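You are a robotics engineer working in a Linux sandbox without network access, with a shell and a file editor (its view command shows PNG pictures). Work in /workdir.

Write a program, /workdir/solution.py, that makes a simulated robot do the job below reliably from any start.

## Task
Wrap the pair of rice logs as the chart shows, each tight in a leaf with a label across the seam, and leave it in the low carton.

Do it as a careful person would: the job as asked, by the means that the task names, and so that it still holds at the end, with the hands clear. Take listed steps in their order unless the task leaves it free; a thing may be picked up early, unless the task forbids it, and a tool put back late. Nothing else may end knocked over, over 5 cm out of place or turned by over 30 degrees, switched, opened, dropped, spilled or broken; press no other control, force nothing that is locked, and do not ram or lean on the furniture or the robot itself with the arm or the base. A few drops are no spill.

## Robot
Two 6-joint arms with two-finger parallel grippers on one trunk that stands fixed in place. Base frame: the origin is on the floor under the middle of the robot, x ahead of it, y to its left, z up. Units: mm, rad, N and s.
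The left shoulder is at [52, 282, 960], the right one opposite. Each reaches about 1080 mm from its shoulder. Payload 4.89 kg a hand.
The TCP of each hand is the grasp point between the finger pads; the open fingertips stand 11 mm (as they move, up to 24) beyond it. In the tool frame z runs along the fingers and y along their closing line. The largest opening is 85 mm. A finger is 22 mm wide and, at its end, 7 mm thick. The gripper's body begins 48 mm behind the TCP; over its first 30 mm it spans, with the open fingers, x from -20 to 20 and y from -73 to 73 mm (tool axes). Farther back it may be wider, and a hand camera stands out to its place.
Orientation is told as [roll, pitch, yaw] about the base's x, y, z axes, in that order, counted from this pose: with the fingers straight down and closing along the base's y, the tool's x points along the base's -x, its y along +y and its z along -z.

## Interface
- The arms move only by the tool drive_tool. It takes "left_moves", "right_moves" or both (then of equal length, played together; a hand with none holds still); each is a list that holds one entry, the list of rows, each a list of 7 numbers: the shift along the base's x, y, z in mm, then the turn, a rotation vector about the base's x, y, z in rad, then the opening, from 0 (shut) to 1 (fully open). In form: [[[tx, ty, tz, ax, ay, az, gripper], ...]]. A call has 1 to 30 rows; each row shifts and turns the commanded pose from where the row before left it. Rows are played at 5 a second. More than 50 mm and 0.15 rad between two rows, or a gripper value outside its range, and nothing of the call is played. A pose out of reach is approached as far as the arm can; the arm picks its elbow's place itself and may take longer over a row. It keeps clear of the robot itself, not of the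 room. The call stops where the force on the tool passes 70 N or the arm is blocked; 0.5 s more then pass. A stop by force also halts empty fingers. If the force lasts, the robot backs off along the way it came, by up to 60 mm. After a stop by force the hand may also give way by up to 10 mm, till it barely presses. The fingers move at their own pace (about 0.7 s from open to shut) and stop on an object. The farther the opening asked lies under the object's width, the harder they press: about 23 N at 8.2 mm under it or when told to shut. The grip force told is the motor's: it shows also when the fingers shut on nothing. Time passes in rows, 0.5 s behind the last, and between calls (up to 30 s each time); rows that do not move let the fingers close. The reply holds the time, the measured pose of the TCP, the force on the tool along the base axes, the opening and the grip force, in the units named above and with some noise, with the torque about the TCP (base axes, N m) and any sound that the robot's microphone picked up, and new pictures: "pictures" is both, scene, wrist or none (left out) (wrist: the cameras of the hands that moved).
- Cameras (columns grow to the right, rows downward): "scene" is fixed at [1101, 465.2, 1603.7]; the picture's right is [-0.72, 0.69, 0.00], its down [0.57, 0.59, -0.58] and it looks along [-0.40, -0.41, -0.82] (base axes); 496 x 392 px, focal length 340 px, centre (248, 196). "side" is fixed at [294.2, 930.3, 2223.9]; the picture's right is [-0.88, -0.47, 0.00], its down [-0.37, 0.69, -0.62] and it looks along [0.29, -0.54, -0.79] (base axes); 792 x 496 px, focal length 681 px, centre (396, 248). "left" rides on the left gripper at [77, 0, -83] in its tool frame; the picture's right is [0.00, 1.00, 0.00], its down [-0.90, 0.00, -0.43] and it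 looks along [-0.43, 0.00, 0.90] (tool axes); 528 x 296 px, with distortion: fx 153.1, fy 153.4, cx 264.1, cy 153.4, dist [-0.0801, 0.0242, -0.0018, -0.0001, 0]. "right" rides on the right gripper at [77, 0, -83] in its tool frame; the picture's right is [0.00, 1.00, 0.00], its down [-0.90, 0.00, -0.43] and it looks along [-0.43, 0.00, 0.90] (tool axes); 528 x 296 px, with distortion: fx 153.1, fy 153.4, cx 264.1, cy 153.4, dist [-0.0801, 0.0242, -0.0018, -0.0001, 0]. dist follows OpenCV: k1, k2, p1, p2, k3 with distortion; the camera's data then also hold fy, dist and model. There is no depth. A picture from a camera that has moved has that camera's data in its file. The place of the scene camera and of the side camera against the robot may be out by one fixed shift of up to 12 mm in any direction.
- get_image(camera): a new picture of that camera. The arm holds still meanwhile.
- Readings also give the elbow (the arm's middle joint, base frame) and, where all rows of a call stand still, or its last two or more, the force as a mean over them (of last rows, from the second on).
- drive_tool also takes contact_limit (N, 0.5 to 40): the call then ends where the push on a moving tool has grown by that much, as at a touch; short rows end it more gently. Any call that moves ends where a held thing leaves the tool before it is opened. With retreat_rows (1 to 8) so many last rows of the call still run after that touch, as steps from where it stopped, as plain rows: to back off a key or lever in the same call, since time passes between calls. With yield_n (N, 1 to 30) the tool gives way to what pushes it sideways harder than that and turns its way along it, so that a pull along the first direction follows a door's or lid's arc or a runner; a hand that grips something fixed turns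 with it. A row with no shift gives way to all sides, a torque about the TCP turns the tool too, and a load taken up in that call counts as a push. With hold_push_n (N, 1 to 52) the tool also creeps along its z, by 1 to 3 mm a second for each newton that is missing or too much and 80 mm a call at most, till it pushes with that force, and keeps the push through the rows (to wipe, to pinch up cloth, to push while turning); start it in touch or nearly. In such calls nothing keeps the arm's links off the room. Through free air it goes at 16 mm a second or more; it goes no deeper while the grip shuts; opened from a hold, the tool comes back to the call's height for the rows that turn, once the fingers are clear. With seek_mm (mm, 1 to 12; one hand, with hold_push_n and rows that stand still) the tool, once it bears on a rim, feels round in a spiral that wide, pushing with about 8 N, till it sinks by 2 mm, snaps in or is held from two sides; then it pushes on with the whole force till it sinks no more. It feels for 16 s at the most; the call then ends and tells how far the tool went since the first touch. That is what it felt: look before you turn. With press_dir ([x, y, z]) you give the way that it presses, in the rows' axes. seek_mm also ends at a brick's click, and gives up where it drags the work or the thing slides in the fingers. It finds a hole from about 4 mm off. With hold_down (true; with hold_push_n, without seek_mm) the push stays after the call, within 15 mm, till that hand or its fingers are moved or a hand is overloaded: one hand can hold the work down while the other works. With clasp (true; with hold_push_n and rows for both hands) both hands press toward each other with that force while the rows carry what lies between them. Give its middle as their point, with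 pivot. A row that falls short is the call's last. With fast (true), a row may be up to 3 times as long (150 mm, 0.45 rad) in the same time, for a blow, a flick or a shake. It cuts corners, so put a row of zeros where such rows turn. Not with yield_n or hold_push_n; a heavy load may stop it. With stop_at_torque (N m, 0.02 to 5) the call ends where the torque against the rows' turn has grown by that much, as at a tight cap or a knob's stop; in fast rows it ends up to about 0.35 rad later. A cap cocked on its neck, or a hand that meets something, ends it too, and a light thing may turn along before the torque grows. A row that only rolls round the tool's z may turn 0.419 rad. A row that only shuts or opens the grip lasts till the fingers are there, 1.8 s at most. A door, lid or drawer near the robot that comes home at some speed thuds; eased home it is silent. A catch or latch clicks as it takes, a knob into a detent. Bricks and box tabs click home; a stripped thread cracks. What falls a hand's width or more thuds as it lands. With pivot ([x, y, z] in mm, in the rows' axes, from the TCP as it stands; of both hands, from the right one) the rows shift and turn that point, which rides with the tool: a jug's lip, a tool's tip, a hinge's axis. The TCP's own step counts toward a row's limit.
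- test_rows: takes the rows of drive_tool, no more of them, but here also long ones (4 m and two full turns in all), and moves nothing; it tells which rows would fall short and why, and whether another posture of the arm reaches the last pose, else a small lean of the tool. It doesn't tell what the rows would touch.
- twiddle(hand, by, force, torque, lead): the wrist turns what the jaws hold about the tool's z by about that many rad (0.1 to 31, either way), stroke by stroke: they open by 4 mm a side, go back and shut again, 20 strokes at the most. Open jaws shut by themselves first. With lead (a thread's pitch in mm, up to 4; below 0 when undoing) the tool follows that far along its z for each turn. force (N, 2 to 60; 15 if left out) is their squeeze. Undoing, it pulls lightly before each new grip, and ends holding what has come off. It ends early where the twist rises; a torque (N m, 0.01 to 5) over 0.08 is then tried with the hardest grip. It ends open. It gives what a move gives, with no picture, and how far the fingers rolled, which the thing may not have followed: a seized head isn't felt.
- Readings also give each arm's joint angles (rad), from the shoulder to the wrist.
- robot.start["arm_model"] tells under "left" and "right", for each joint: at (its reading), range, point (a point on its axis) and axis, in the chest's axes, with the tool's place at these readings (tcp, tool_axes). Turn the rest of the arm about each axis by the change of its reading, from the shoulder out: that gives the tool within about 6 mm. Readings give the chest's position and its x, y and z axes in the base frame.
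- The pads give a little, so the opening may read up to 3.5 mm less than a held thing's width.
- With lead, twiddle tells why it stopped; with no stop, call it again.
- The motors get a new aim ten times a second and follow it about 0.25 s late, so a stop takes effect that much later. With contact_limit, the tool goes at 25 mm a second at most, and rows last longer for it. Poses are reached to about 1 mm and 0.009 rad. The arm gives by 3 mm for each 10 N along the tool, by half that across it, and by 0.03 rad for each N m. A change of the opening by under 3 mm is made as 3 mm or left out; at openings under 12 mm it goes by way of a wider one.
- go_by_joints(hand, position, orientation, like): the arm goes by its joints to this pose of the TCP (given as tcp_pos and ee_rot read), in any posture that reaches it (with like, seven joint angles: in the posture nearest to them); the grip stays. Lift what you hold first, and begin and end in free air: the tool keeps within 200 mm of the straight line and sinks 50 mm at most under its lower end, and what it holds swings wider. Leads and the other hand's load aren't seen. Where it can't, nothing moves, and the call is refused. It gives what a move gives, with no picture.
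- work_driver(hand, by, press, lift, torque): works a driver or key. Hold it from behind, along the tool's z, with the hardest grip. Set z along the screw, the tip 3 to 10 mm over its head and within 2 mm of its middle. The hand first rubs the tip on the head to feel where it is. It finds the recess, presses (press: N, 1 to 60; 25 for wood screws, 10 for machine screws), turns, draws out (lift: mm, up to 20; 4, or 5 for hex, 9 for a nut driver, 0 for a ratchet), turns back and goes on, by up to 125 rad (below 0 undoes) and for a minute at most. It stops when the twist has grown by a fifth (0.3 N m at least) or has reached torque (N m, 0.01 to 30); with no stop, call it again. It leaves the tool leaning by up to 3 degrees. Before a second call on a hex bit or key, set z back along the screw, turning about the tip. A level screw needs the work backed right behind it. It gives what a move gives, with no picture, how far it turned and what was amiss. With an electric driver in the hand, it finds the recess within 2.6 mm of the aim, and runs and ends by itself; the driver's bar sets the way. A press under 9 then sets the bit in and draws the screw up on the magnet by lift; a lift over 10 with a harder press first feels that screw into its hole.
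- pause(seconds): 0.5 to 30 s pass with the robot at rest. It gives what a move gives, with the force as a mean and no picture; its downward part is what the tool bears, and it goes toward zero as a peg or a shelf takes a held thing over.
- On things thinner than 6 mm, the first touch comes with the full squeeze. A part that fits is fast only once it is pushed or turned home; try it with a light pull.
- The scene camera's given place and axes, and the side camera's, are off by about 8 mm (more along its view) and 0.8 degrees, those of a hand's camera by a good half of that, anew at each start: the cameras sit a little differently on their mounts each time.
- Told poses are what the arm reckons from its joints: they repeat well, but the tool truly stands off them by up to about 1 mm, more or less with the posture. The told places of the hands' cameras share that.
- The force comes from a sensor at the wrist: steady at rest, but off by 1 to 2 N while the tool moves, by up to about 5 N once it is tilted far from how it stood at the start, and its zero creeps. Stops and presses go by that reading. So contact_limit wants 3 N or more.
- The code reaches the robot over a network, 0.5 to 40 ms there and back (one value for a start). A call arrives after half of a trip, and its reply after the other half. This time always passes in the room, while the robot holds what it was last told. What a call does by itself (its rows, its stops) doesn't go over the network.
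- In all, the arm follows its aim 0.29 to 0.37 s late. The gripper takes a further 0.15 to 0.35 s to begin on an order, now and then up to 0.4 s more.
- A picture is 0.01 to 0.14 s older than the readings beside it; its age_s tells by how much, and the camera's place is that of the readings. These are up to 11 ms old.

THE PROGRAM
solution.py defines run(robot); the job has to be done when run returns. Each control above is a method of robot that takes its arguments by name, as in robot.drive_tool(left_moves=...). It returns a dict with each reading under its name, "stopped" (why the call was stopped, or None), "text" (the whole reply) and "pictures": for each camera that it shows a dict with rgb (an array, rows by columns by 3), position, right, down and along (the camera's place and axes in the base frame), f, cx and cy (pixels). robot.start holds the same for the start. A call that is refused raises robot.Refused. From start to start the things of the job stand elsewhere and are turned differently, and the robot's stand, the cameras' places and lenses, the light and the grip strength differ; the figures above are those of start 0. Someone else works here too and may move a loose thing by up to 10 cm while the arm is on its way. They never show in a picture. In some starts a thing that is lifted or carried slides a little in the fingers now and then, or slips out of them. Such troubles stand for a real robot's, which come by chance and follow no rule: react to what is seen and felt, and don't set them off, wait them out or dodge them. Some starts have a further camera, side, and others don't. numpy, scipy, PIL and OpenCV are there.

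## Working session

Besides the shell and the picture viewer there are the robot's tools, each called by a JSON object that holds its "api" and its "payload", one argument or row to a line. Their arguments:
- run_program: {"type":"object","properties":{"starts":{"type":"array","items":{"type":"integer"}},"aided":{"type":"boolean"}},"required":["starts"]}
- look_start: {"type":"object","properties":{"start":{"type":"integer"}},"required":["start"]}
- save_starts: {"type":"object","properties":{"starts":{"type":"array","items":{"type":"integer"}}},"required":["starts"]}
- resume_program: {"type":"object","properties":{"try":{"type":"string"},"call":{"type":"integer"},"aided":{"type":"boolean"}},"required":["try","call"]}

Start 0 reads:
t: 0.0
left_tcp_pos: [669.3, 249.1, 1011.0]
left_ee_rot: [-0.002, 0.0, -0.002]
left_ft_force: [0.0, 0.0, 0.0]
left_torque: [0.0, 0.0, 0.0]
left_gripper_width: 85.1
left_gripper_force: 0.1
left_joint angles: [0.059, 0.339, 0.0, 1.51, 1.848, 1.569, 0.058]
left_elbow: [201.0, 405.0, 1361.0]
right_tcp_pos: [560.3, -245.3, 1100.2]
right_ee_rot: [0.0, 0.002, -0.002]
right_ft_force: [0.0, 0.0, 0.0]
right_torque: [0.0, 0.0, 0.0]
right_gripper_width: 85.1
right_gripper_force: 0.2
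right_joint angles: [0.08, 0.056, 0.0, 1.623, 1.677, 1.571, 0.082]
right_elbow: [83.0, -410.9, 1384.0]
chest position: [0.0, 0.1, 960.0]
chest axes: [[1.0, -0.0004, 0.0], [0.0004, 1.0, 0.0], [0.0, 0.0, 1.0]]
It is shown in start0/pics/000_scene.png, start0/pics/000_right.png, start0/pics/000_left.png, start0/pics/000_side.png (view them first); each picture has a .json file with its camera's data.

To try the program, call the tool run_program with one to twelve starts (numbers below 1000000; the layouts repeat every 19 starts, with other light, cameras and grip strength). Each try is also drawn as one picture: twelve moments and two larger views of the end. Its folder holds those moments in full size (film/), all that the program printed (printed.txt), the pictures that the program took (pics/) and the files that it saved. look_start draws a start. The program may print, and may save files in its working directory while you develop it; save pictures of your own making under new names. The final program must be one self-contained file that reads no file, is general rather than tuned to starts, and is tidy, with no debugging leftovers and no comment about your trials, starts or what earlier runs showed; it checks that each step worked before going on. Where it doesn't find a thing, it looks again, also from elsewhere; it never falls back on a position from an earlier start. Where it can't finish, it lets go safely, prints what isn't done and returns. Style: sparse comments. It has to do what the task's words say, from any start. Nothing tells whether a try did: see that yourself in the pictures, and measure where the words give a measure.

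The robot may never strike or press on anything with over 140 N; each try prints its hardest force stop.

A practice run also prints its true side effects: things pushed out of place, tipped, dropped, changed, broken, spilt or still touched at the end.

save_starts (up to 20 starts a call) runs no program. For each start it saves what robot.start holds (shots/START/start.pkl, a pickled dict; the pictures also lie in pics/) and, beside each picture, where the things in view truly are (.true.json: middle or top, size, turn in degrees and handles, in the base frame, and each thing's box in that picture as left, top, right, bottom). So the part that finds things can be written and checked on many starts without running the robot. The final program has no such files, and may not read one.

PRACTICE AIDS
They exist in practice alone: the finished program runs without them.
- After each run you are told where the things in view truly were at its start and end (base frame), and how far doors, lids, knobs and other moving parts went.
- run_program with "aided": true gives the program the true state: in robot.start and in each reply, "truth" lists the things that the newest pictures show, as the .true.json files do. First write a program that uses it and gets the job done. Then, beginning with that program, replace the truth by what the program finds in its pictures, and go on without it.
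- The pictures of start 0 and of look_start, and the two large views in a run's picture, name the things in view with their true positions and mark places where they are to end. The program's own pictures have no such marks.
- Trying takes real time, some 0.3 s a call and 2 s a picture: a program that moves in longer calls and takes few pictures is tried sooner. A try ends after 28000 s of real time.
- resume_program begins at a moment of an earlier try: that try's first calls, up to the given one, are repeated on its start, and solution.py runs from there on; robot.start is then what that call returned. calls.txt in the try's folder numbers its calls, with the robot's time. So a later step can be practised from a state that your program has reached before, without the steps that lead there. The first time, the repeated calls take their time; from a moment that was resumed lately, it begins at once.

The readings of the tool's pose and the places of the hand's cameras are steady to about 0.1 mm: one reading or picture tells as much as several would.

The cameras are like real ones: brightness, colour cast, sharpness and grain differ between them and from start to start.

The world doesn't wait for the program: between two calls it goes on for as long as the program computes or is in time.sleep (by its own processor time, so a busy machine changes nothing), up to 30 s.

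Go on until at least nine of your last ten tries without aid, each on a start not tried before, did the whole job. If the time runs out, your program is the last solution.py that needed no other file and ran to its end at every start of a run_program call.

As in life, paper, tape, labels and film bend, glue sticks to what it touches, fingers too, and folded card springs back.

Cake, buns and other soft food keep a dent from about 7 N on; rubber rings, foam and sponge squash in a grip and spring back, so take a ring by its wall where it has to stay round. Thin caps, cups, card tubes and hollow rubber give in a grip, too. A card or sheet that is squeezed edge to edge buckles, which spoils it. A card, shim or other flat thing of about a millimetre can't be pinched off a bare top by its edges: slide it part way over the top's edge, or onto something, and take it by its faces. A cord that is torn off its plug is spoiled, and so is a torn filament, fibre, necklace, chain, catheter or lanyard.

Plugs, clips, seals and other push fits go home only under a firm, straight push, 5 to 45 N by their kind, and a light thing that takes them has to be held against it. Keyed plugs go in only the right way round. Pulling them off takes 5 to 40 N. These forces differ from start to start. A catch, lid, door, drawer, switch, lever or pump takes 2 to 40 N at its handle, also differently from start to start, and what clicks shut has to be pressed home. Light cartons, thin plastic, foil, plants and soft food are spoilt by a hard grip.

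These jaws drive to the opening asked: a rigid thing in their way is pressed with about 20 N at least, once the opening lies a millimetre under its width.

```bash
cd /workdir; ls -laR . | head -50; cat start0/pics/*.json; nproc; free -g; python3 -c "import sys, numpy, scipy, cv2, PIL; print(sys.version, numpy.__version__, scipy.__version__, cv2.__version__, PIL.__version__)"
```

```text
.:
total 16
drwxr-xr-x  4 agent agent 4096 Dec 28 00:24 .
drwxr-xr-x 22 root  root  4096 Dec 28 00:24 ..
drwxr-xr-x  2 agent agent 4096 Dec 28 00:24 pics
drwxr-xr-x  3 agent agent 4096 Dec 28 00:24 start0

./pics:
total 8
drwxr-xr-x 2 agent agent 4096 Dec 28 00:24 .
drwxr-xr-x 4 agent agent 4096 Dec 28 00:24 ..

./start0:
total 12
drwxr-xr-x 3 agent agent 4096 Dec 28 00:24 .
drwxr-xr-x 4 agent agent 4096 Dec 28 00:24 ..
drwxr-xr-x 2 agent agent 4096 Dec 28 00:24 pics

./start0/pics:
total 1376
drwxr-xr-x 2 agent agent   4096 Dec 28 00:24 .
drwxr-xr-x 3 agent agent   4096 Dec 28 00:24 ..
-rw-r--r-- 1 agent agent    273 Jan  1  1970 000_left.json
-rw-r--r-- 1 agent agent 229922 Jan  1  1970 000_left.png
-rw-r--r-- 1 agent agent    276 Jan  1  1970 000_right.json
-rw-r--r-- 1 agent agent 236747 Jan  1  1970 000_right.png
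-rw-r--r-- 1 agent agent    197 Jan  1  1970 000_scene.json
-rw-r--r-- 1 agent agent 312505 Jan  1  1970 000_scene.png
-rw-r--r-- 1 agent agent    196 Jan  1  1970 000_side.json
-rw-r--r-- 1 agent agent 597808 Jan  1  1970 000_side.png
{"position": [592.2, 250.2, 1093.5], "right": [0.0014, 1.0, -0.0016], "down": [0.9023, -0.0007, 0.4311], "along": [0.4311, -0.0021, -0.9023], "f": 153.1, "cx": 264.1, "cy": 153.4, "fy": 153.4, "dist": [-0.0801, 0.0242, -0.0018, -0.0001, 0], "model": "radial", "age_s": 0.1}{"position": [483.2, -245.3, 1183.4], "right": [0.0011, 1.0, -0.0012], "down": [0.9027, -0.0005, 0.4303], "along": [0.4303, -0.0015, -0.9027], "f": 153.1, "cx": 264.1, "cy": 153.4, "fy": 153.4, "dist": [-0.0801, 0.0242, -0.0018, -0.0001, 0], "model": "radial", "age_s": 0.105}{"position": [1101.0, 465.2, 1603.7], "right": [-0.7194, 0.6946, 0.0], "down": [0.5682, 0.5885, -0.5751], "along": [-0.3995, -0.4137, -0.8181], "f": 339.5, "cx": 248.0, "cy": 196.0, "age_s": 0.104}{"position": [294.2, 930.3, 2223.9], "right": [-0.882, -0.4713, 0.0], "down": [-0.3712, 0.6945, -0.6163], "along": [0.2905, -0.5436, -0.7875], "f": 681.4, "cx": 396.0, "cy": 248.0, "age_s": 0.085}2
               total        used        free      shared  buff/cache   available
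Mem:               3           0           3           0           0           3
Swap:              0           0           0
3.13.15 (main, Aug  5 2026, 12:25:43) [GCC 15.3.0] 2.3.5 1.16.1 4.12.0 12.3.0
```

View /workdir/start0/pics/000_scene.png

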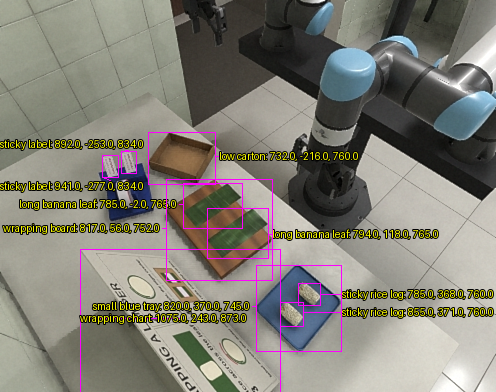

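View /workdir/start0/pics/000_side.png

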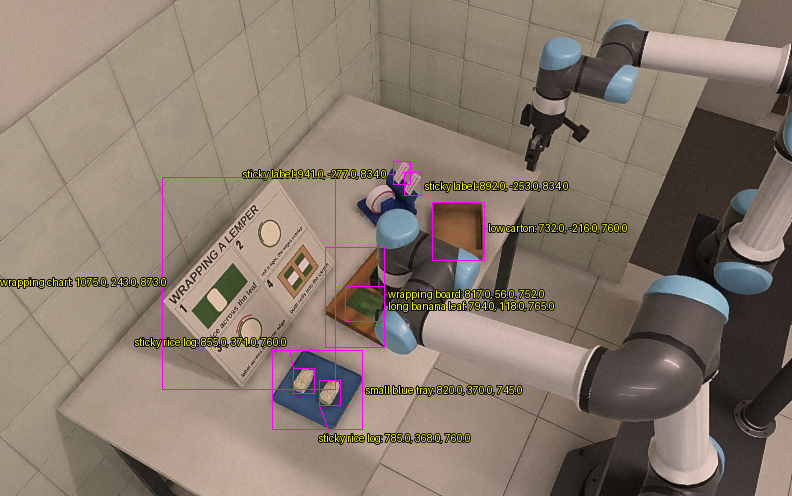

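View /workdir/start0/pics/000_left.png

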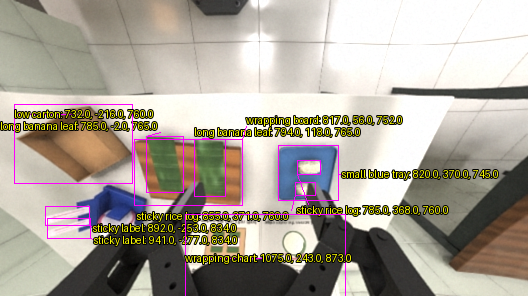

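View /workdir/start0/pics/000_right.png

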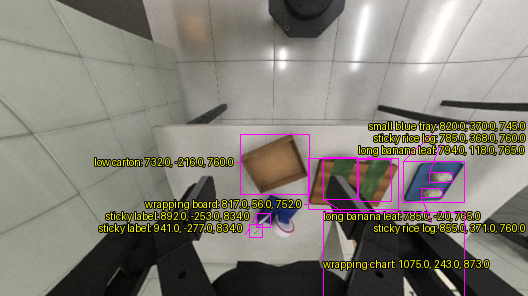

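{"api": "save_starts", "payload": {
  "starts": [0,1,2,3,4,5,6,7,8,9,10,11,12,13,14,15,16,17,18]
}}

```text
shots/0: start.pkl, pics/000_scene.true.json, pics/000_right.true.json, pics/000_left.true.json, pics/000_side.true.json
shots/1: start.pkl, pics/000_scene.true.json, pics/000_right.true.json, pics/000_left.true.json, pics/000_side.true.json
shots/2: start.pkl, pics/000_scene.true.json, pics/000_right.true.json, pics/000_left.true.json, pics/000_side.true.json
shots/3: start.pkl, pics/000_scene.true.json, pics/000_right.true.json, pics/000_left.true.json, pics/000_side.true.json
shots/4: start.pkl, pics/000_scene.true.json, pics/000_right.true.json, pics/000_left.true.json, pics/000_side.true.json
shots/5: start.pkl, pics/000_scene.true.json, pics/000_right.true.json, pics/000_left.true.json, pics/000_side.true.json
shots/6: start.pkl, pics/000_scene.true.json, pics/000_right.true.json, pics/000_left.true.json, pics/000_side.true.json
shots/7: start.pkl, pics/000_scene.true.json, pics/000_right.true.json, pics/000_left.true.json, pics/000_side.true.json
shots/8: start.pkl, pics/000_scene.true.json, pics/000_right.true.json, pics/000_left.true.json, pics/000_side.true.json
shots/9: start.pkl, pics/000_scene.true.json, pics/000_right.true.json, pics/000_left.true.json, pics/000_side.true.json
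shots/10: start.pkl, pics/000_scene.true.json, pics/000_right.true.json, pics/000_left.true.json, pics/000_side.true.json
shots/11: start.pkl, pics/000_scene.true.json, pics/000_right.true.json, pics/000_left.true.json, pics/000_side.true.json
shots/12: start.pkl, pics/000_scene.true.json, pics/000_right.true.json, pics/000_left.true.json, pics/000_side.true.json
shots/13: start.pkl, pics/000_scene.true.json, pics/000_right.true.json, pics/000_left.true.json, pics/000_side.true.json
shots/14: start.pkl, pics/000_scene.true.json, pics/000_right.true.json, pics/000_left.true.json, pics/000_side.true.json
shots/15: start.pkl, pics/000_scene.true.json, pics/000_right.true.json, pics/000_left.true.json, pics/000_side.true.json
shots/16: start.pkl, pics/000_scene.true.json, pics/000_right.true.json, pics/000_left.true.json, pics/000_side.true.json
shots/17: start.pkl, pics/000_scene.true.json, pics/000_right.true.json, pics/000_left.true.json, pics/000_side.true.json
shots/18: start.pkl, pics/000_scene.true.json, pics/000_right.true.json, pics/000_left.true.json, pics/000_side.true.json
```

```bash
cd /workdir; ls -R shots/0; cat shots/0/pics/000_scene.true.json; echo; python3 -c "
import pickle
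d=pickle.load(open('shots/0/start.pkl','rb'))
for k,v in d.items():
    if k=='pictures':
        for c,p in v.items(): print(c,{a:(b if a!='rgb' else b.shape) for a,b in p.items()})
    else: print(k,v)
"
```

```text
shots/0:
pics
start.pkl

shots/0/pics:
000_left.json
000_left.png
000_left.true.json
000_right.json
000_right.png
000_right.true.json
000_scene.json
000_scene.png
000_scene.true.json
000_side.json
000_side.png
000_side.true.json
{"time_s": 0.0, "things": [{"name": "low carton", "top": [732.0, -216.0, 744.0], "size": [160.0, 130.0], "yaw": -65.0}, {"name": "long banana leaf", "centre": [794.0, 118.0, 765.0], "corners": [[874.0, 77.0, 765.0], [879.0, 146.0, 765.0], [714.0, 159.0, 765.0], [709.0, 89.0, 765.0]], "top_z": 766.0, "own_corners": [[879.0, 146.0, 765.0], [714.0, 159.0, 765.0], [709.0, 89.0, 765.0], [874.0, 77.0, 765.0]], "lies_open": 1.0, "box": [207, 208, 268, 258]}, {"name": "long banana leaf", "centre": [785.0, -2.0, 765.0], "corners": [[865.0, -43.0, 765.0], [870.0, 27.0, 765.0], [705.0, 39.0, 765.0], [700.0, -30.0, 765.0]], "top_z": 766.0, "own_corners": [[870.0, 27.0, 765.0], [705.0, 39.0, 765.0], [700.0, -30.0, 765.0], [865.0, -43.0, 765.0]], "lies_open": 1.0, "box": [183, 183, 242, 228]}, {"name": "sticky rice log", "centre": [785.0, 368.0, 760.0], "size": [33.0, 58.0, 33.0], "yaw": 2.0, "tilt": 0, "foot_top_z": [744.0, 777.0], "box": [298, 283, 320, 305]}, {"name": "sticky rice log", "centre": [855.0, 371.0, 760.0], "size": [33.0, 58.0, 33.0], "yaw": 2.0, "tilt": 0, "foot_top_z": [744.0, 777.0], "box": [280, 302, 303, 326]}, {"name": "sticky label", "centre": [892.0, -253.0, 834.0], "corners": [[896.0, -276.0, 858.0], [913.0, -243.0, 809.0], [888.0, -230.0, 809.0], [871.0, -263.0, 858.0]], "top_z": 858.0, "own_corners": [[871.0, -263.0, 858.0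], [896.0, -276.0, 858.0], [913.0, -243.0, 809.0], [888.0, -230.0, 809.0]], "lies_open": 0.73, "box": [121, 151, 136, 173]}, {"name": "sticky label", "centre": [941.0, -277.0, 834.0], "corners": [[945.0, -300.0, 858.0], [961.0, -267.0, 809.0], [936.0, -254.0, 809.0], [920.0, -288.0, 858.0]], "top_z": 858.0, "own_corners": [[920.0, -288.0, 858.0], [945.0, -300.0, 858.0], [961.0, -267.0, 809.0], [936.0, -254.0, 809.0]], "lies_open": 0.7, "box": [102, 155, 118, 177]}, {"name": "small blue tray", "centre": [820.0, 370.0, 745.0], "size": [150.0, 170.0, 11.0], "yaw": -88.0, "tilt": 0, "foot_top_z": [740.0, 751.0], "box": [256, 265, 341, 351]}, {"name": "wrapping board", "centre": [817.0, 56.0, 752.0], "size": [270.0, 180.0, 25.0], "yaw": -94.0, "tilt": 0, "foot_top_z": [740.0, 765.0], "box": [166, 179, 272, 280]}, {"name": "low carton", "centre": [732.0, -216.0, 760.0], "size": [170.0, 140.0, 40.0], "yaw": -65.0, "tilt": 0, "foot_top_z": [740.0, 780.0], "box": [148, 132, 215, 184]}, {"name": "wrapping chart", "centre": [1075.0, 243.0, 873.0], "size": [420.0, 193.0, 265.0], "yaw": -90.0, "tilt": 0, "foot_top_z": [740.0, 1005.0], "box": [80, 249, 280, 392]}]}
stopped None
text t: 0.0
left_tcp_pos: [669.3, 249.1, 1011.0]
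left_ee_rot: [-0.002, 0.0, -0.002]
left_ft_force: [0.0, 0.0, 0.0]
left_torque: [0.0, 0.0, 0.0]
left_gripper_width: 85.1
left_gripper_force: 0.1
left_joint angles: [0.059, 0.339, 0.0, 1.51, 1.848, 1.569, 0.058]
left_elbow: [201.0, 405.0, 1361.0]
right_tcp_pos: [560.3, -245.3, 1100.2]
right_ee_rot: [0.0, 0.002, -0.002]
right_ft_force: [0.0, 0.0, 0.0]
right_torque: [0.0, 0.0, 0.0]
right_gripper_width: 85.1
right_gripper_force: 0.2
right_joint angles: [0.08, 0.056, 0.0, 1.623, 1.677, 1.571, 0.082]
right_elbow: [83.0, -410.9, 1384.0]
chest position: [0.0, 0.1, 960.0]
chest axes: [[1.0, -0.0004, 0.0], [0.0004, 1.0, 0.0], [0.0, 0.0, 1.0]]
t 0.0
left_tcp_pos [669.3, 249.1, 1011.0]
left_ee_rot [-0.002, 0.0, -0.002]
left_ft_force [0.0, 0.0, 0.0]
left_torque [0.0, 0.0, 0.0]
left_gripper_width 85.1
left_gripper_force 0.1
left_joint angles [0.059, 0.339, 0.0, 1.51, 1.848, 1.569, 0.058]
left_elbow [201.0, 405.0, 1361.0]
right_tcp_pos [560.3, -245.3, 1100.2]
right_ee_rot [0.0, 0.002, -0.002]
right_ft_force [0.0, 0.0, 0.0]
right_torque [0.0, 0.0, 0.0]
right_gripper_width 85.1
right_gripper_force 0.2
right_joint angles [0.08, 0.056, 0.0, 1.623, 1.677, 1.571, 0.082]
right_elbow [83.0, -410.9, 1384.0]
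chest position [0.0, 0.1, 960.0]
chest axes [[1.0, -0.0004, 0.0], [0.0004, 1.0, 0.0], [0.0, 0.0, 1.0]]
scene {'position': array([1101. ,  465.2, 1603.7]), 'right': array([-0.7194,  0.6946,  0.    ]), 'down': array([ 0.5682,  0.5885, -0.5751]), 'along': array([-0.3995, -0.4137, -0.8181]), 'f': 339.5, 'cx': 248.0, 'cy': 196.0, 'age_s': 0.104, 'rgb': (392, 496, 3)}
right {'position': array([ 483.2, -245.3, 1183.4]), 'right': array([ 0.0011,  1.    , -0.0012]), 'down': array([ 9.027e-01, -5.000e-04,  4.303e-01]), 'along': array([ 0.4303, -0.0015, -0.9027]), 'f': 153.1, 'cx': 264.1, 'cy': 153.4, 'fy': 153.4, 'dist': array([-0.0801,  0.0242, -0.0018, -0.0001,  0.    ]), 'model': 'radial', 'age_s': 0.105, 'rgb': (296, 528, 3)}
left {'position': array([ 592.2,  250.2, 1093.5]), 'right': array([ 0.0014,  1.    , -0.0016]), 'down': array([ 9.023e-01, -7.000e-04,  4.311e-01]), 'along': array([ 0.4311, -0.0021, -0.9023]), 'f': 153.1, 'cx': 264.1, 'cy': 153.4, 'fy': 153.4, 'dist': array([-0.0801,  0.0242, -0.0018, -0.0001,  0.    ]), 'model': 'radial', 'age_s': 0.1, 'rgb': (296, 528, 3)}
side {'position': array([ 294.2,  930.3, 2223.9]), 'right': array([-0.882 , -0.4713,  0.    ]), 'down': array([-0.3712,  0.6945, -0.6163]), 'along': array([ 0.2905, -0.5436, -0.7875]), 'f': 681.4, 'cx': 396.0, 'cy': 248.0, 'age_s': 0.085, 'rgb': (496, 792, 3)}
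arm_model {'left': {'at': [0.05934, 0.33929, 0.0, 1.50988, 1.84865, 1.56975, 0.05829], 'range': [[-2.96706, 2.96706], [-1.65806, 1.95477], [0.0, 0.0], [0.03491, 2.86234], [-1.15192, 4.76475], [-2.96706, 2.96706], [-3.05433, 3.05433]], 'point': [[60.0, 420.0, 0.0], [51.8, 282.2, 0.0], [51.8, 282.2, 0.0], [200.8, 404.6, 400.8], [577.0, 382.3, 293.1], [569.5, 255.5, 293.1], [669.2, 249.4, 193.0]], 'axis': [[0.0, 0.0, -1.0], [0.0593, 0.9982, 0.0], [0.0, 0.0, 0.0], [0.0593, 0.9982, 0.0], [-0.0593, -0.9982, 0.0], [0.9982, -0.0593, -0.0005], [0.0006, 0.001, 1.0]], 'slides': [False, False, False, False, False, False, False], 'tcp': [669.2, 249.3, 51.0], 'tool_axes': [[-1.0, 0.0011, 0.0006], [0.0011, 1.0, -0.001], [-0.0006, -0.001, -1.0]]}, 'right': {'at': [0.08081, 0.05568, 0.0, 1.62281, 1.67691, 1.57097, 0.08133], 'range': [[-2.96706, 2.96706], [-1.65806, 1.95477], [0.0, 0.0], [0.03491, 2.86234], [-1.15192, 4.76475], [-2.96706, 2.96706], [-3.05433, 3.05433]], 'point': [[60.0, -420.0, 0.0], [48.9, -282.5, 0.0], [48.9, -282.5, 0.0], [83.0, -411.1, 424.3], [471.4, -379.7, 382.3], [461.2, -253.1, 382.3], [560.7, -245.1, 282.1]], 'axis': [[0.0, 0.0, 1.0], [-0.0807, 0.9967, 0.0], [0.0, 0.0, 0.0], [-0.0807, 0.9967, 0.0], [0.0807, -0.9967, 0.0], [-0.9967, -0.0807, 0.0014], [-0.0014, -0.0004, -1.0]], 'slides': [False, False, False, False, False, False, False], 'tcp': [560.5, -245.1, 140.1], 'tool_axes': [[-1.0, 0.0006, 0.0014], [0.0006, 1.0, -0.0004], [-0.0014, -0.0004, -1.0]]}}
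```

```bash
cd /workdir; mkdir -p tmp; python3 -c "
import json
for s in range(19):
    T={}
    for c in ['scene','side','left','right']:
        try: d=json.load(open(f'shots/{s}/pics/000_{c}.true.json'))
        except: continue
        for t in d['things']:
            T[(t['name'],tuple(t.get('centre',t.get('top'))))]=t
    print('---',s)
    for k,t in sorted(T.items()):
        if 'top' in t: continue
        import numpy as np
        if 'own_corners' in t:
            c=np.array(t['own_corners']); 
            e1=c[1]-c[0]; e2=c[2]-c[1]
            print('  ',t['name'],t['centre'],'sides',np.linalg.norm(e1).round(1),np.linalg.norm(e2).round(1),'yaw',np.degrees(np.arctan2(e1[1],e1[0])).round(0),np.degrees(np.arctan2(e2[1],e2[0])).round(0),t['top_z'])
        else: print('  ',t['name'],t['centre'],t['size'],t['yaw'],t['foot_top_z'])
"
python3 -c "
import cv2
im=cv2.imread('shots/0/pics/000_side.png')
cv2.imwrite('tmp/a.png',cv2.resize(im[140:440,140:540],None,fx=3.5,fy=3.5,interpolation=cv2.INTER_CUBIC))
"
```

```text
--- 0
   long banana leaf [785.0, -2.0, 765.0] sides 165.4 69.2 yaw 176.0 -94.0 766.0
   long banana leaf [794.0, 118.0, 765.0] sides 165.5 70.2 yaw 175.0 -94.0 766.0
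   low carton [732.0, -216.0, 760.0] [170.0, 140.0, 40.0] -65.0 [740.0, 780.0]
   small blue tray [820.0, 370.0, 745.0] [150.0, 170.0, 11.0] -88.0 [740.0, 751.0]
   sticky label [892.0, -253.0, 834.0] sides 28.2 61.5 yaw -27.0 63.0 858.0
   sticky label [941.0, -277.0, 834.0] sides 27.7 61.2 yaw -26.0 64.0 858.0
   sticky rice log [785.0, 368.0, 760.0] [33.0, 58.0, 33.0] 2.0 [744.0, 777.0]
   sticky rice log [855.0, 371.0, 760.0] [33.0, 58.0, 33.0] 2.0 [744.0, 777.0]
   wrapping board [817.0, 56.0, 752.0] [270.0, 180.0, 25.0] -94.0 [740.0, 765.0]
   wrapping chart [1075.0, 243.0, 873.0] [420.0, 193.0, 265.0] -90.0 [740.0, 1005.0]
--- 1
   long banana leaf [833.0, -125.0, 765.0] sides 165.0 70.5 yaw 174.0 -97.0 766.0
   long banana leaf [846.0, -6.0, 765.0] sides 165.0 69.5 yaw 174.0 -97.0 766.0
   low carton [727.0, -326.0, 760.0] [170.0, 140.0, 40.0] -90.0 [740.0, 780.0]
   small blue tray [803.0, 193.0, 745.0] [150.0, 170.0, 11.0] -98.0 [740.0, 751.0]
   sticky label [908.0, -400.0, 834.0] sides 28.6 61.2 yaw -25.0 64.0 858.0
   sticky label [957.0, -423.0, 834.0] sides 28.6 61.5 yaw -25.0 66.0 858.0
   sticky rice log [768.0, 198.0, 760.0] [33.0, 58.0, 33.0] -8.0 [744.0, 777.0]
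   sticky rice log [837.0, 188.0, 760.0] [33.0, 58.0, 33.0] -8.0 [744.0, 777.0]
--- 2
   long banana leaf [815.0, 48.0, 765.0] sides 165.0 70.0 yaw 180.0 -90.0 766.0
   long banana leaf [816.0, -72.0, 765.0] sides 165.0 70.0 yaw 180.0 -90.0 766.0
   low carton [735.0, -308.0, 760.0] [170.0, 140.0, 40.0] -106.0 [740.0, 780.0]
   sticky label [990.0, -289.0, 834.0] sides 27.1 61.5 yaw -4.0 85.0 858.0
   sticky label [1044.0, -293.0, 834.0] sides 28.1 62.1 yaw -4.0 85.0 858.0
   sticky rice log [811.0, 266.0, 760.0] [33.0, 58.0, 33.0] -18.0 [744.0, 777.0]
   sticky rice log [878.0, 245.0, 760.0] [33.0, 58.0, 33.0] -18.0 [744.0, 777.0]
--- 3
   long banana leaf [785.0, 118.0, 765.0] sides 165.5 70.4 yaw 168.0 -101.0 766.0
   long banana leaf [810.0, 235.0, 765.0] sides 164.6 69.4 yaw 168.0 -102.0 766.0
   low carton [723.0, -159.0, 760.0] [170.0, 140.0, 40.0] -96.0 [740.0, 780.0]
   sticky label [938.0, -150.0, 834.0] sides 28.2 61.5 yaw -6.0 84.0 858.0
   sticky label [992.0, -156.0, 834.0] sides 27.2 61.6 yaw -6.0 82.0 858.0
   sticky rice log [831.0, 481.0, 760.0] [33.0, 58.0, 33.0] -24.0 [744.0, 777.0]
   sticky rice log [895.0, 453.0, 760.0] [33.0, 58.0, 33.0] -24.0 [744.0, 777.0]
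   wrapping board [824.0, 171.0, 752.0] [270.0, 180.0, 25.0] -102.0 [740.0, 765.0]
--- 4
   long banana leaf [786.0, -76.0, 765.0] sides 164.2 70.0 yaw 171.0 -100.0 766.0
   long banana leaf [806.0, 42.0, 765.0] sides 164.4 70.0 yaw 170.0 -100.0 766.0
   low carton [740.0, -290.0, 760.0] [170.0, 140.0, 40.0] -78.0 [740.0, 780.0]
   sticky label [939.0, -348.0, 834.0] sides 28.0 61.5 yaw -2.0 85.0 858.0
   sticky label [993.0, -351.0, 834.0] sides 28.1 61.4 yaw -4.0 87.0 858.0
   sticky rice log [825.0, 235.0, 760.0] [33.0, 58.0, 33.0] 5.0 [744.0, 777.0]
   sticky rice log [895.0, 241.0, 760.0] [33.0, 58.0, 33.0] 5.0 [744.0, 777.0]
--- 5
   label holder [937.0, -297.0, 791.0] [128.0, 127.0, 102.0] -19.0 [740.0, 842.0]
   long banana leaf [821.0, -43.0, 765.0] sides 165.4 70.2 yaw 176.0 -94.0 766.0
   long banana leaf [829.0, 77.0, 765.0] sides 164.4 70.2 yaw 176.0 -94.0 766.0
   low carton [745.0, -313.0, 760.0] [170.0, 140.0, 40.0] -70.0 [740.0, 780.0]
   sticky label [889.0, -353.0, 834.0] sides 27.5 61.4 yaw -19.0 71.0 858.0
   sticky label [940.0, -370.0, 834.0] sides 28.2 61.2 yaw -17.0 73.0 858.0
   sticky rice log [801.0, 337.0, 760.0] [33.0, 58.0, 33.0] -34.0 [744.0, 777.0]
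   sticky rice log [859.0, 298.0, 760.0] [33.0, 58.0, 33.0] -34.0 [744.0, 777.0]
--- 6
   long banana leaf [800.0, -49.0, 765.0] sides 165.1 70.5 yaw 173.0 -97.0 766.0
   long banana leaf [813.0, 70.0, 765.0] sides 165.0 70.5 yaw 174.0 -97.0 766.0
   low carton [799.0, -318.0, 760.0] [170.0, 140.0, 40.0] -72.0 [740.0, 780.0]
   small blue tray [770.0, 308.0, 745.0] [150.0, 170.0, 11.0] -80.0 [740.0, 751.0]
   sticky label [1008.0, -241.0, 834.0] sides 27.7 62.0 yaw -26.0 63.0 858.0
   sticky label [1057.0, -264.0, 834.0] sides 28.2 61.7 yaw -27.0 65.0 858.0
   sticky rice log [736.0, 302.0, 760.0] [33.0, 58.0, 33.0] 10.0 [744.0, 777.0]
   sticky rice log [805.0, 315.0, 760.0] [33.0, 58.0, 33.0] 10.0 [744.0, 777.0]
   wrapping board [834.0, 7.0, 752.0] [270.0, 180.0, 25.0] -96.0 [740.0, 765.0]
--- 7
   label holder [957.0, -165.0, 791.0] [128.0, 127.0, 102.0] -42.0 [740.0, 842.0]
   long banana leaf [790.0, 72.0, 765.0] sides 164.5 70.7 yaw 172.0 -98.0 766.0
   long banana leaf [805.0, 191.0, 765.0] sides 165.5 70.6 yaw 172.0 -97.0 766.0
   low carton [764.0, -217.0, 760.0] [170.0, 140.0, 40.0] -103.0 [740.0, 780.0]
   small blue tray [769.0, 391.0, 745.0] [150.0, 170.0, 11.0] -72.0 [740.0, 751.0]
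   sticky label [891.0, -197.0, 834.0] sides 27.6 61.7 yaw -44.0 48.0 858.0
   sticky label [931.0, -234.0, 834.0] sides 27.6 61.7 yaw -44.0 48.0 858.0
   sticky rice log [735.0, 380.0, 760.0] [33.0, 58.0, 33.0] 18.0 [744.0, 777.0]
   sticky rice log [802.0, 402.0, 760.0] [33.0, 58.0, 33.0] 18.0 [744.0, 777.0]
   wrapping board [825.0, 128.0, 752.0] [270.0, 180.0, 25.0] -97.0 [740.0, 765.0]
--- 8
   long banana leaf [792.0, -39.0, 765.0] sides 164.9 70.2 yaw 169.0 -101.0 766.0
   long banana leaf [814.0, 79.0, 765.0] sides 165.1 70.2 yaw 169.0 -101.0 766.0
   low carton [773.0, -292.0, 760.0] [170.0, 140.0, 40.0] -54.0 [740.0, 780.0]
   small blue tray [825.0, 313.0, 745.0] [150.0, 170.0, 11.0] -111.0 [740.0, 751.0]
   sticky label [1023.0, -250.0, 834.0] sides 28.2 61.8 yaw -27.0 61.0 858.0
   sticky label [1070.0, -275.0, 834.0] sides 28.2 61.5 yaw -27.0 63.0 858.0
   sticky rice log [793.0, 325.0, 760.0] [33.0, 58.0, 33.0] -21.0 [744.0, 777.0]
   sticky rice log [858.0, 301.0, 760.0] [33.0, 58.0, 33.0] -21.0 [744.0, 777.0]
   wrapping board [830.0, 15.0, 752.0] [270.0, 180.0, 25.0] -101.0 [740.0, 765.0]
--- 9
   long banana leaf [825.0, 143.0, 765.0] sides 164.8 69.2 yaw 170.0 -101.0 766.0
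   long banana leaf [848.0, 261.0, 765.0] sides 164.8 69.2 yaw 170.0 -101.0 766.0
   low carton [753.0, -65.0, 760.0] [170.0, 140.0, 40.0] -101.0 [740.0, 780.0]
   small blue tray [779.0, 460.0, 745.0] [150.0, 170.0, 11.0] -104.0 [740.0, 751.0]
   sticky label [903.0, -121.0, 834.0] sides 28.7 61.2 yaw -29.0 61.0 858.0
   sticky label [950.0, -148.0, 834.0] sides 27.8 61.5 yaw -30.0 59.0 858.0
   sticky rice log [745.0, 469.0, 760.0] [33.0, 58.0, 33.0] -14.0 [744.0, 777.0]
   sticky rice log [813.0, 452.0, 760.0] [33.0, 58.0, 33.0] -14.0 [744.0, 777.0]
   wrapping board [864.0, 197.0, 752.0] [270.0, 180.0, 25.0] -101.0 [740.0, 765.0]
--- 10
   long banana leaf [836.0, 236.0, 765.0] sides 165.3 70.6 yaw -173.0 -83.0 766.0
   long banana leaf [851.0, 117.0, 765.0] sides 164.2 70.6 yaw -173.0 -83.0 766.0
   low carton [764.0, -139.0, 760.0] [170.0, 140.0, 40.0] -90.0 [740.0, 780.0]
   small blue tray [808.0, 455.0, 745.0] [150.0, 170.0, 11.0] -81.0 [740.0, 751.0]
   sticky label [919.0, -151.0, 834.0] sides 27.7 61.8 yaw -13.0 79.0 858.0
   sticky label [972.0, -162.0, 834.0] sides 27.5 61.8 yaw -10.0 79.0 858.0
   sticky rice log [773.0, 450.0, 760.0] [33.0, 58.0, 33.0] 9.0 [744.0, 777.0]
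   sticky rice log [843.0, 460.0, 760.0] [33.0, 58.0, 33.0] 9.0 [744.0, 777.0]
   wrapping board [871.0, 180.0, 752.0] [270.0, 180.0, 25.0] -83.0 [740.0, 765.0]
--- 11
   long banana leaf [784.0, 73.0, 765.0] sides 165.2 69.6 yaw 167.0 -102.0 766.0
   long banana leaf [810.0, 190.0, 765.0] sides 165.2 69.9 yaw 167.0 -103.0 766.0
   low carton [787.0, -223.0, 760.0] [170.0, 140.0, 40.0] -104.0 [740.0, 780.0]
   small blue tray [782.0, 399.0, 745.0] [150.0, 170.0, 11.0] -102.0 [740.0, 751.0]
   sticky label [962.0, -196.0, 834.0] sides 28.2 61.8 yaw -23.0 68.0 858.0
   sticky label [1012.0, -217.0, 834.0] sides 28.2 61.8 yaw -23.0 68.0 858.0
   sticky rice log [747.0, 406.0, 760.0] [33.0, 58.0, 33.0] -12.0 [744.0, 777.0]
   sticky rice log [816.0, 392.0, 760.0] [33.0, 58.0, 33.0] -12.0 [744.0, 777.0]
   wrapping board [824.0, 125.0, 752.0] [270.0, 180.0, 25.0] -103.0 [740.0, 765.0]
--- 12
   long banana leaf [794.0, 76.0, 765.0] sides 165.3 70.4 yaw -168.0 -79.0 766.0
   long banana leaf [818.0, -41.0, 765.0] sides 165.3 69.6 yaw -168.0 -78.0 766.0
   low carton [743.0, -251.0, 760.0] [170.0, 140.0, 40.0] -64.0 [740.0, 780.0]
   small blue tray [745.0, 295.0, 745.0] [150.0, 170.0, 11.0] -76.0 [740.0, 751.0]
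   sticky label [910.0, -309.0, 834.0] sides 28.2 61.5 yaw -23.0 66.0 858.0
   sticky label [959.0, -330.0, 834.0] sides 28.2 61.3 yaw -23.0 68.0 858.0
   sticky rice log [711.0, 286.0, 760.0] [33.0, 58.0, 33.0] 14.0 [744.0, 777.0]
   sticky rice log [779.0, 303.0, 760.0] [33.0, 58.0, 33.0] 14.0 [744.0, 777.0]
   wrapping board [833.0, 23.0, 752.0] [270.0, 180.0, 25.0] -78.0 [740.0, 765.0]
--- 13
   long banana leaf [781.0, 51.0, 765.0] sides 165.4 69.2 yaw -176.0 -86.0 766.0
   long banana leaf [790.0, -68.0, 765.0] sides 164.4 70.2 yaw -176.0 -86.0 766.0
   low carton [808.0, -331.0, 760.0] [170.0, 140.0, 40.0] -81.0 [740.0, 780.0]
   small blue tray [768.0, 299.0, 745.0] [150.0, 170.0, 11.0] -110.0 [740.0, 751.0]
   sticky label [1013.0, -251.0, 834.0] sides 28.7 61.5 yaw -29.0 63.0 858.0
   sticky label [1061.0, -277.0, 834.0] sides 28.7 61.8 yaw -29.0 61.0 858.0
   sticky rice log [735.0, 311.0, 760.0] [33.0, 58.0, 33.0] -20.0 [744.0, 777.0]
   sticky rice log [801.0, 287.0, 760.0] [33.0, 58.0, 33.0] -20.0 [744.0, 777.0]
   wrapping board [813.0, -6.0, 752.0] [270.0, 180.0, 25.0] -86.0 [740.0, 765.0]
--- 14
   label holder [943.0, -212.0, 791.0] [128.0, 127.0, 102.0] -29.0 [740.0, 842.0]
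   long banana leaf [785.0, 99.0, 765.0] sides 164.8 69.6 yaw -168.0 -78.0 766.0
   long banana leaf [810.0, -18.0, 765.0] sides 165.7 69.6 yaw -168.0 -78.0 766.0
   low carton [736.0, -224.0, 760.0] [170.0, 140.0, 40.0] -89.0 [740.0, 780.0]
   small blue tray [737.0, 294.0, 745.0] [150.0, 170.0, 11.0] -91.0 [740.0, 751.0]
   sticky label [886.0, -259.0, 834.0] sides 27.8 61.8 yaw -30.0 61.0 858.0
   sticky label [933.0, -285.0, 834.0] sides 27.3 61.2 yaw -28.0 61.0 858.0
   sticky rice log [702.0, 295.0, 760.0] [33.0, 58.0, 33.0] -1.0 [744.0, 777.0]
   sticky rice log [772.0, 293.0, 760.0] [33.0, 58.0, 33.0] -1.0 [744.0, 777.0]
--- 15
   long banana leaf [809.0, 287.0, 765.0] sides 165.2 70.1 yaw -177.0 -87.0 766.0
   long banana leaf [815.0, 167.0, 765.0] sides 164.2 70.1 yaw -177.0 -88.0 766.0
   low carton [761.0, -61.0, 760.0] [170.0, 140.0, 40.0] -87.0 [740.0, 780.0]
   small blue tray [785.0, 494.0, 745.0] [150.0, 170.0, 11.0] -88.0 [740.0, 751.0]
   sticky label [886.0, -100.0, 834.0] sides 28.0 62.0 yaw -35.0 55.0 858.0
   sticky label [930.0, -131.0, 834.0] sides 28.0 61.2 yaw -35.0 55.0 858.0
   sticky rice log [750.0, 493.0, 760.0] [33.0, 58.0, 33.0] 2.0 [744.0, 777.0]
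   sticky rice log [820.0, 495.0, 760.0] [33.0, 58.0, 33.0] 2.0 [744.0, 777.0]
   wrapping board [839.0, 229.0, 752.0] [270.0, 180.0, 25.0] -87.0 [740.0, 765.0]
--- 16
   long banana leaf [816.0, 67.0, 765.0] sides 164.2 69.5 yaw -173.0 -83.0 766.0
   long banana leaf [831.0, -52.0, 765.0] sides 165.2 70.6 yaw -173.0 -83.0 766.0
   low carton [786.0, -337.0, 760.0] [170.0, 140.0, 40.0] -80.0 [740.0, 780.0]
   small blue tray [880.0, 283.0, 745.0] [150.0, 170.0, 11.0] -87.0 [740.0, 751.0]
   sticky label [933.0, -334.0, 834.0] sides 28.0 62.0 yaw -2.0 90.0 858.0
   sticky label [987.0, -334.0, 834.0] sides 28.0 62.0 yaw 0.0 90.0 858.0
   sticky rice log [845.0, 281.0, 760.0] [33.0, 58.0, 33.0] 3.0 [744.0, 777.0]
   sticky rice log [915.0, 285.0, 760.0] [33.0, 58.0, 33.0] 3.0 [744.0, 777.0]
--- 17
   long banana leaf [795.0, 139.0, 765.0] sides 165.0 70.0 yaw -179.0 -89.0 766.0
   long banana leaf [797.0, 20.0, 765.0] sides 165.0 70.0 yaw -179.0 -88.0 766.0
   low carton [806.0, -210.0, 760.0] [170.0, 140.0, 40.0] -85.0 [740.0, 780.0]
   small blue tray [885.0, 380.0, 745.0] [150.0, 170.0, 11.0] -92.0 [740.0, 751.0]
   sticky label [994.0, -167.0, 834.0] sides 27.8 61.5 yaw -38.0 54.0 858.0
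   sticky label [1037.0, -199.0, 834.0] sides 27.8 61.9 yaw -38.0 53.0 858.0
   sticky rice log [850.0, 381.0, 760.0] [33.0, 58.0, 33.0] -2.0 [744.0, 777.0]
   sticky rice log [920.0, 379.0, 760.0] [33.0, 58.0, 33.0] -2.0 [744.0, 777.0]
   wrapping board [824.0, 80.0, 752.0] [270.0, 180.0, 25.0] -89.0 [740.0, 765.0]
--- 18
   label holder [969.0, -182.0, 791.0] [128.0, 127.0, 102.0] -18.0 [740.0, 842.0]
   long banana leaf [795.0, -7.0, 765.0] sides 165.0 70.0 yaw 179.0 -91.0 766.0
   long banana leaf [796.0, 113.0, 765.0] sides 165.0 70.0 yaw 179.0 -91.0 766.0
   low carton [756.0, -277.0, 760.0] [170.0, 140.0, 40.0] -128.0 [740.0, 780.0]
   small blue tray [843.0, 343.0, 745.0] [150.0, 170.0, 11.0] -87.0 [740.0, 751.0]
   sticky label [922.0, -238.0, 834.0] sides 28.5 61.8 yaw -18.0 73.0 858.0
   sticky label [974.0, -255.0, 834.0] sides 27.2 61.4 yaw -17.0 71.0 858.0
   sticky rice log [808.0, 342.0, 760.0] [33.0, 58.0, 33.0] 3.0 [744.0, 777.0]
   sticky rice log [878.0, 345.0, 760.0] [33.0, 58.0, 33.0] 3.0 [744.0, 777.0]
   wrapping board [823.0, 53.0, 752.0] [270.0, 180.0, 25.0] -91.0 [740.0, 765.0]
```

View /workdir/tmp/a.png

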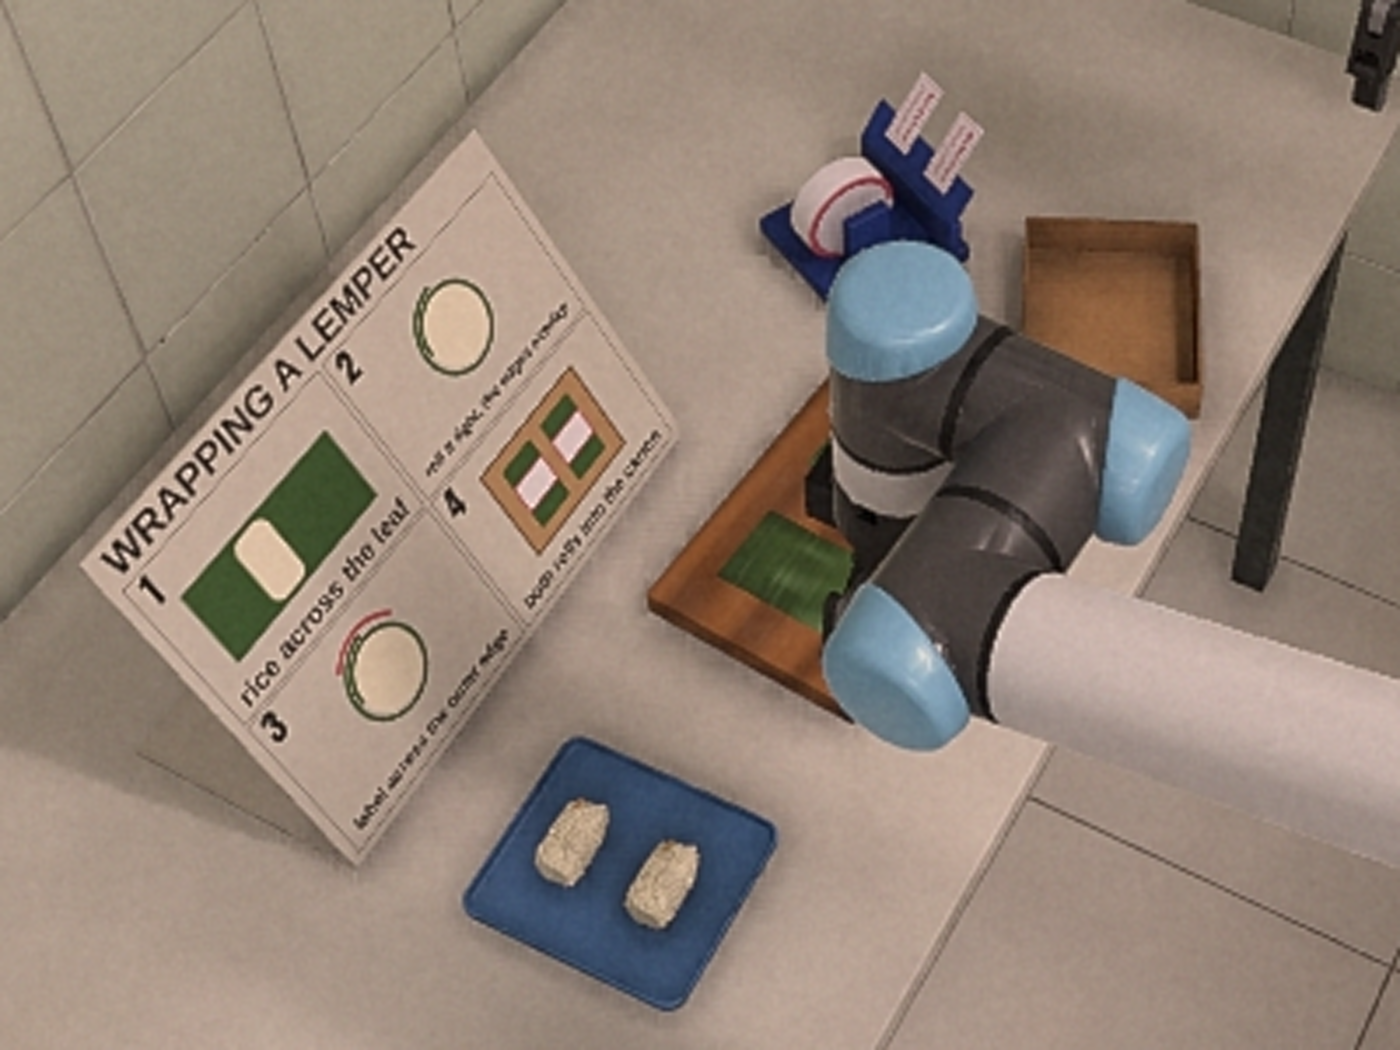

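```bash
cd /workdir; mkdir -p dev; cat > dev/base.py <<'EOF'
import numpy as np, cv2, time
from scipy.spatial.transform import Rotation as Rot

R0 = np.diag([-1.0, 1.0, -1.0])
UP = np.array([0.0, 0.0, 1.0])

def unit(v):
    v = np.asarray(v, float)
    return v / np.linalg.norm(v)

def rot(axis, angle):
    return Rot.from_rotvec(unit(axis) * angle).as_matrix()

def from_rpy(rpy):
    return Rot.from_euler('xyz', rpy).as_matrix() @ R0

def to_rpy(R):
    return Rot.from_matrix(R @ R0.T).as_euler('xyz')

def frame(z, x):
    z = unit(z); x = np.asarray(x, float)
    x = unit(x - z * (x @ z))
    return np.column_stack([x, np.cross(z, x), z])

class Arm:
    def __init__(self, robot, name):
        self.robot, self.name = robot, name
        self.last = robot.start
        self.sync(robot.start)
        self.grip = min(1.0, robot.start[name + '_gripper_width'] / 85.0)
    def sync(self, r):
        self.p = np.array(r[self.name + '_tcp_pos'], float)
        self.R = from_rpy(r[self.name + '_ee_rot'])
    def get(self, key, r=None):
        return np.array((r or self.last)[self.name + '_' + key], float)
    def rows(self, way, step=45.0, turn=0.14):
        p, R, g = self.p, self.R, self.grip
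        out = []
        for w in way:
            q = p if w[0] is None else np.asarray(w[0], float)
            S = R if w[1] is None else w[1]
            g = g if len(w) < 3 or w[2] is None else w[2]
            d = q - p
            a = Rot.from_matrix(S @ R.T).as_rotvec()
            n = max(1, int(np.ceil(max(np.linalg.norm(d) / step, np.linalg.norm(a) / turn) - 1e-9)))
            out += [[*(d / n), *(a / n), g]] * n
            p, R = q, S
        return [[float(v) for v in row] for row in out], p, R, g
    def path(self, way, step=45.0, turn=0.14, **kw):
        rows, p, R, g = self.rows(way, step, turn)
        pics = kw.pop('pictures', None)
        for i in range(0, len(rows), 30):
            k = dict(kw)
            if pics and i + 30 >= len(rows):
                k['pictures'] = pics
            r = self.last = self.robot.drive_tool(**{self.name + '_moves': [rows[i:i + 30]]}, **k)
            if r['stopped']:
                print('STOP', self.name, r['stopped'])
                self.sync(r); self.grip = g
                return r
        self.p, self.R, self.grip = p, R, g
        e = np.linalg.norm(self.get('tcp_pos') - p)
        if e > 4:
            print('SHORT', self.name, p.round(1), self.get('tcp_pos'))
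        return r
    def go(self, p=None, R=None, g=None, **kw):
        return self.path([(p, R, g)], **kw)
    def pic(self):
        return self.robot.get_image(camera=self.name)['pictures'][self.name]

CAM_P = np.array([77.0, 0.0, -83.0])
CAM_R = np.array([[0, 1.0, 0], [-0.9025, 0, -0.4307], [-0.4307, 0, 0.9025]]).T

def view_pose(eye, target, down):
    z = unit(np.asarray(target, float) - eye)
    d = unit(np.asarray(down, float) - z * (np.asarray(down, float) @ z))
    C = np.column_stack([np.cross(d, z), d, z])
    R = C @ CAM_R.T
    U, _, V = np.linalg.svd(R); R = U @ V
    return np.asarray(eye, float) - R @ CAM_P, R
EOF
cat > dev/e1.py <<'EOF'
def run(robot):
    L, Rr = Arm(robot, 'left'), Arm(robot, 'right')
    # chart
    p, R = view_pose(np.array([860, 243, 1080.]), [1075, 243, 873], [1, 0, 0.5])
    print(p, to_rpy(R))
    r = L.go([760, 243, 1000], from_rpy([0, -0.2, 0])); print(r['text'])
    L.pic()
    L.go([800, 370, 900], from_rpy([0, 0, 0])); L.pic()
    L.go([800, 370, 810], from_rpy([0, 0, 0])); L.pic()
    L.go([740, 370, 800], from_rpy([0, -0.5, 0])); L.pic()
    L.go([740, 300, 900], from_rpy([0, 0, 0]))
    L.go([760, 118, 830], from_rpy([0, 0, 0])); L.pic()
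    L.go([680, 118, 800], from_rpy([0, -0.7, 0])); L.pic()
    L.go([660, 300, 1000], from_rpy([0, 0, 0]))
    Rr.go([850, -260, 960], from_rpy([0, 0, 0])); Rr.pic()
    Rr.go([890, -270, 900], from_rpy([0, 0, -0.45])); Rr.pic()
    Rr.go([850, -250, 890], from_rpy([0, -0.6, -0.45])); Rr.pic()
    Rr.go([860, -350, 900], from_rpy([0, -0.5, 0.5])); Rr.pic()
    r = Rr.go([880, -340, 860], from_rpy([0, -0.8, 1.0])); Rr.pic(); print(r['text'])
    r = Rr.go([880, -340, 960], from_rpy([0, -0.3, 0.5]))
EOF
cat dev/base.py dev/e1.py > solution.py
```

```text
(no output)
```

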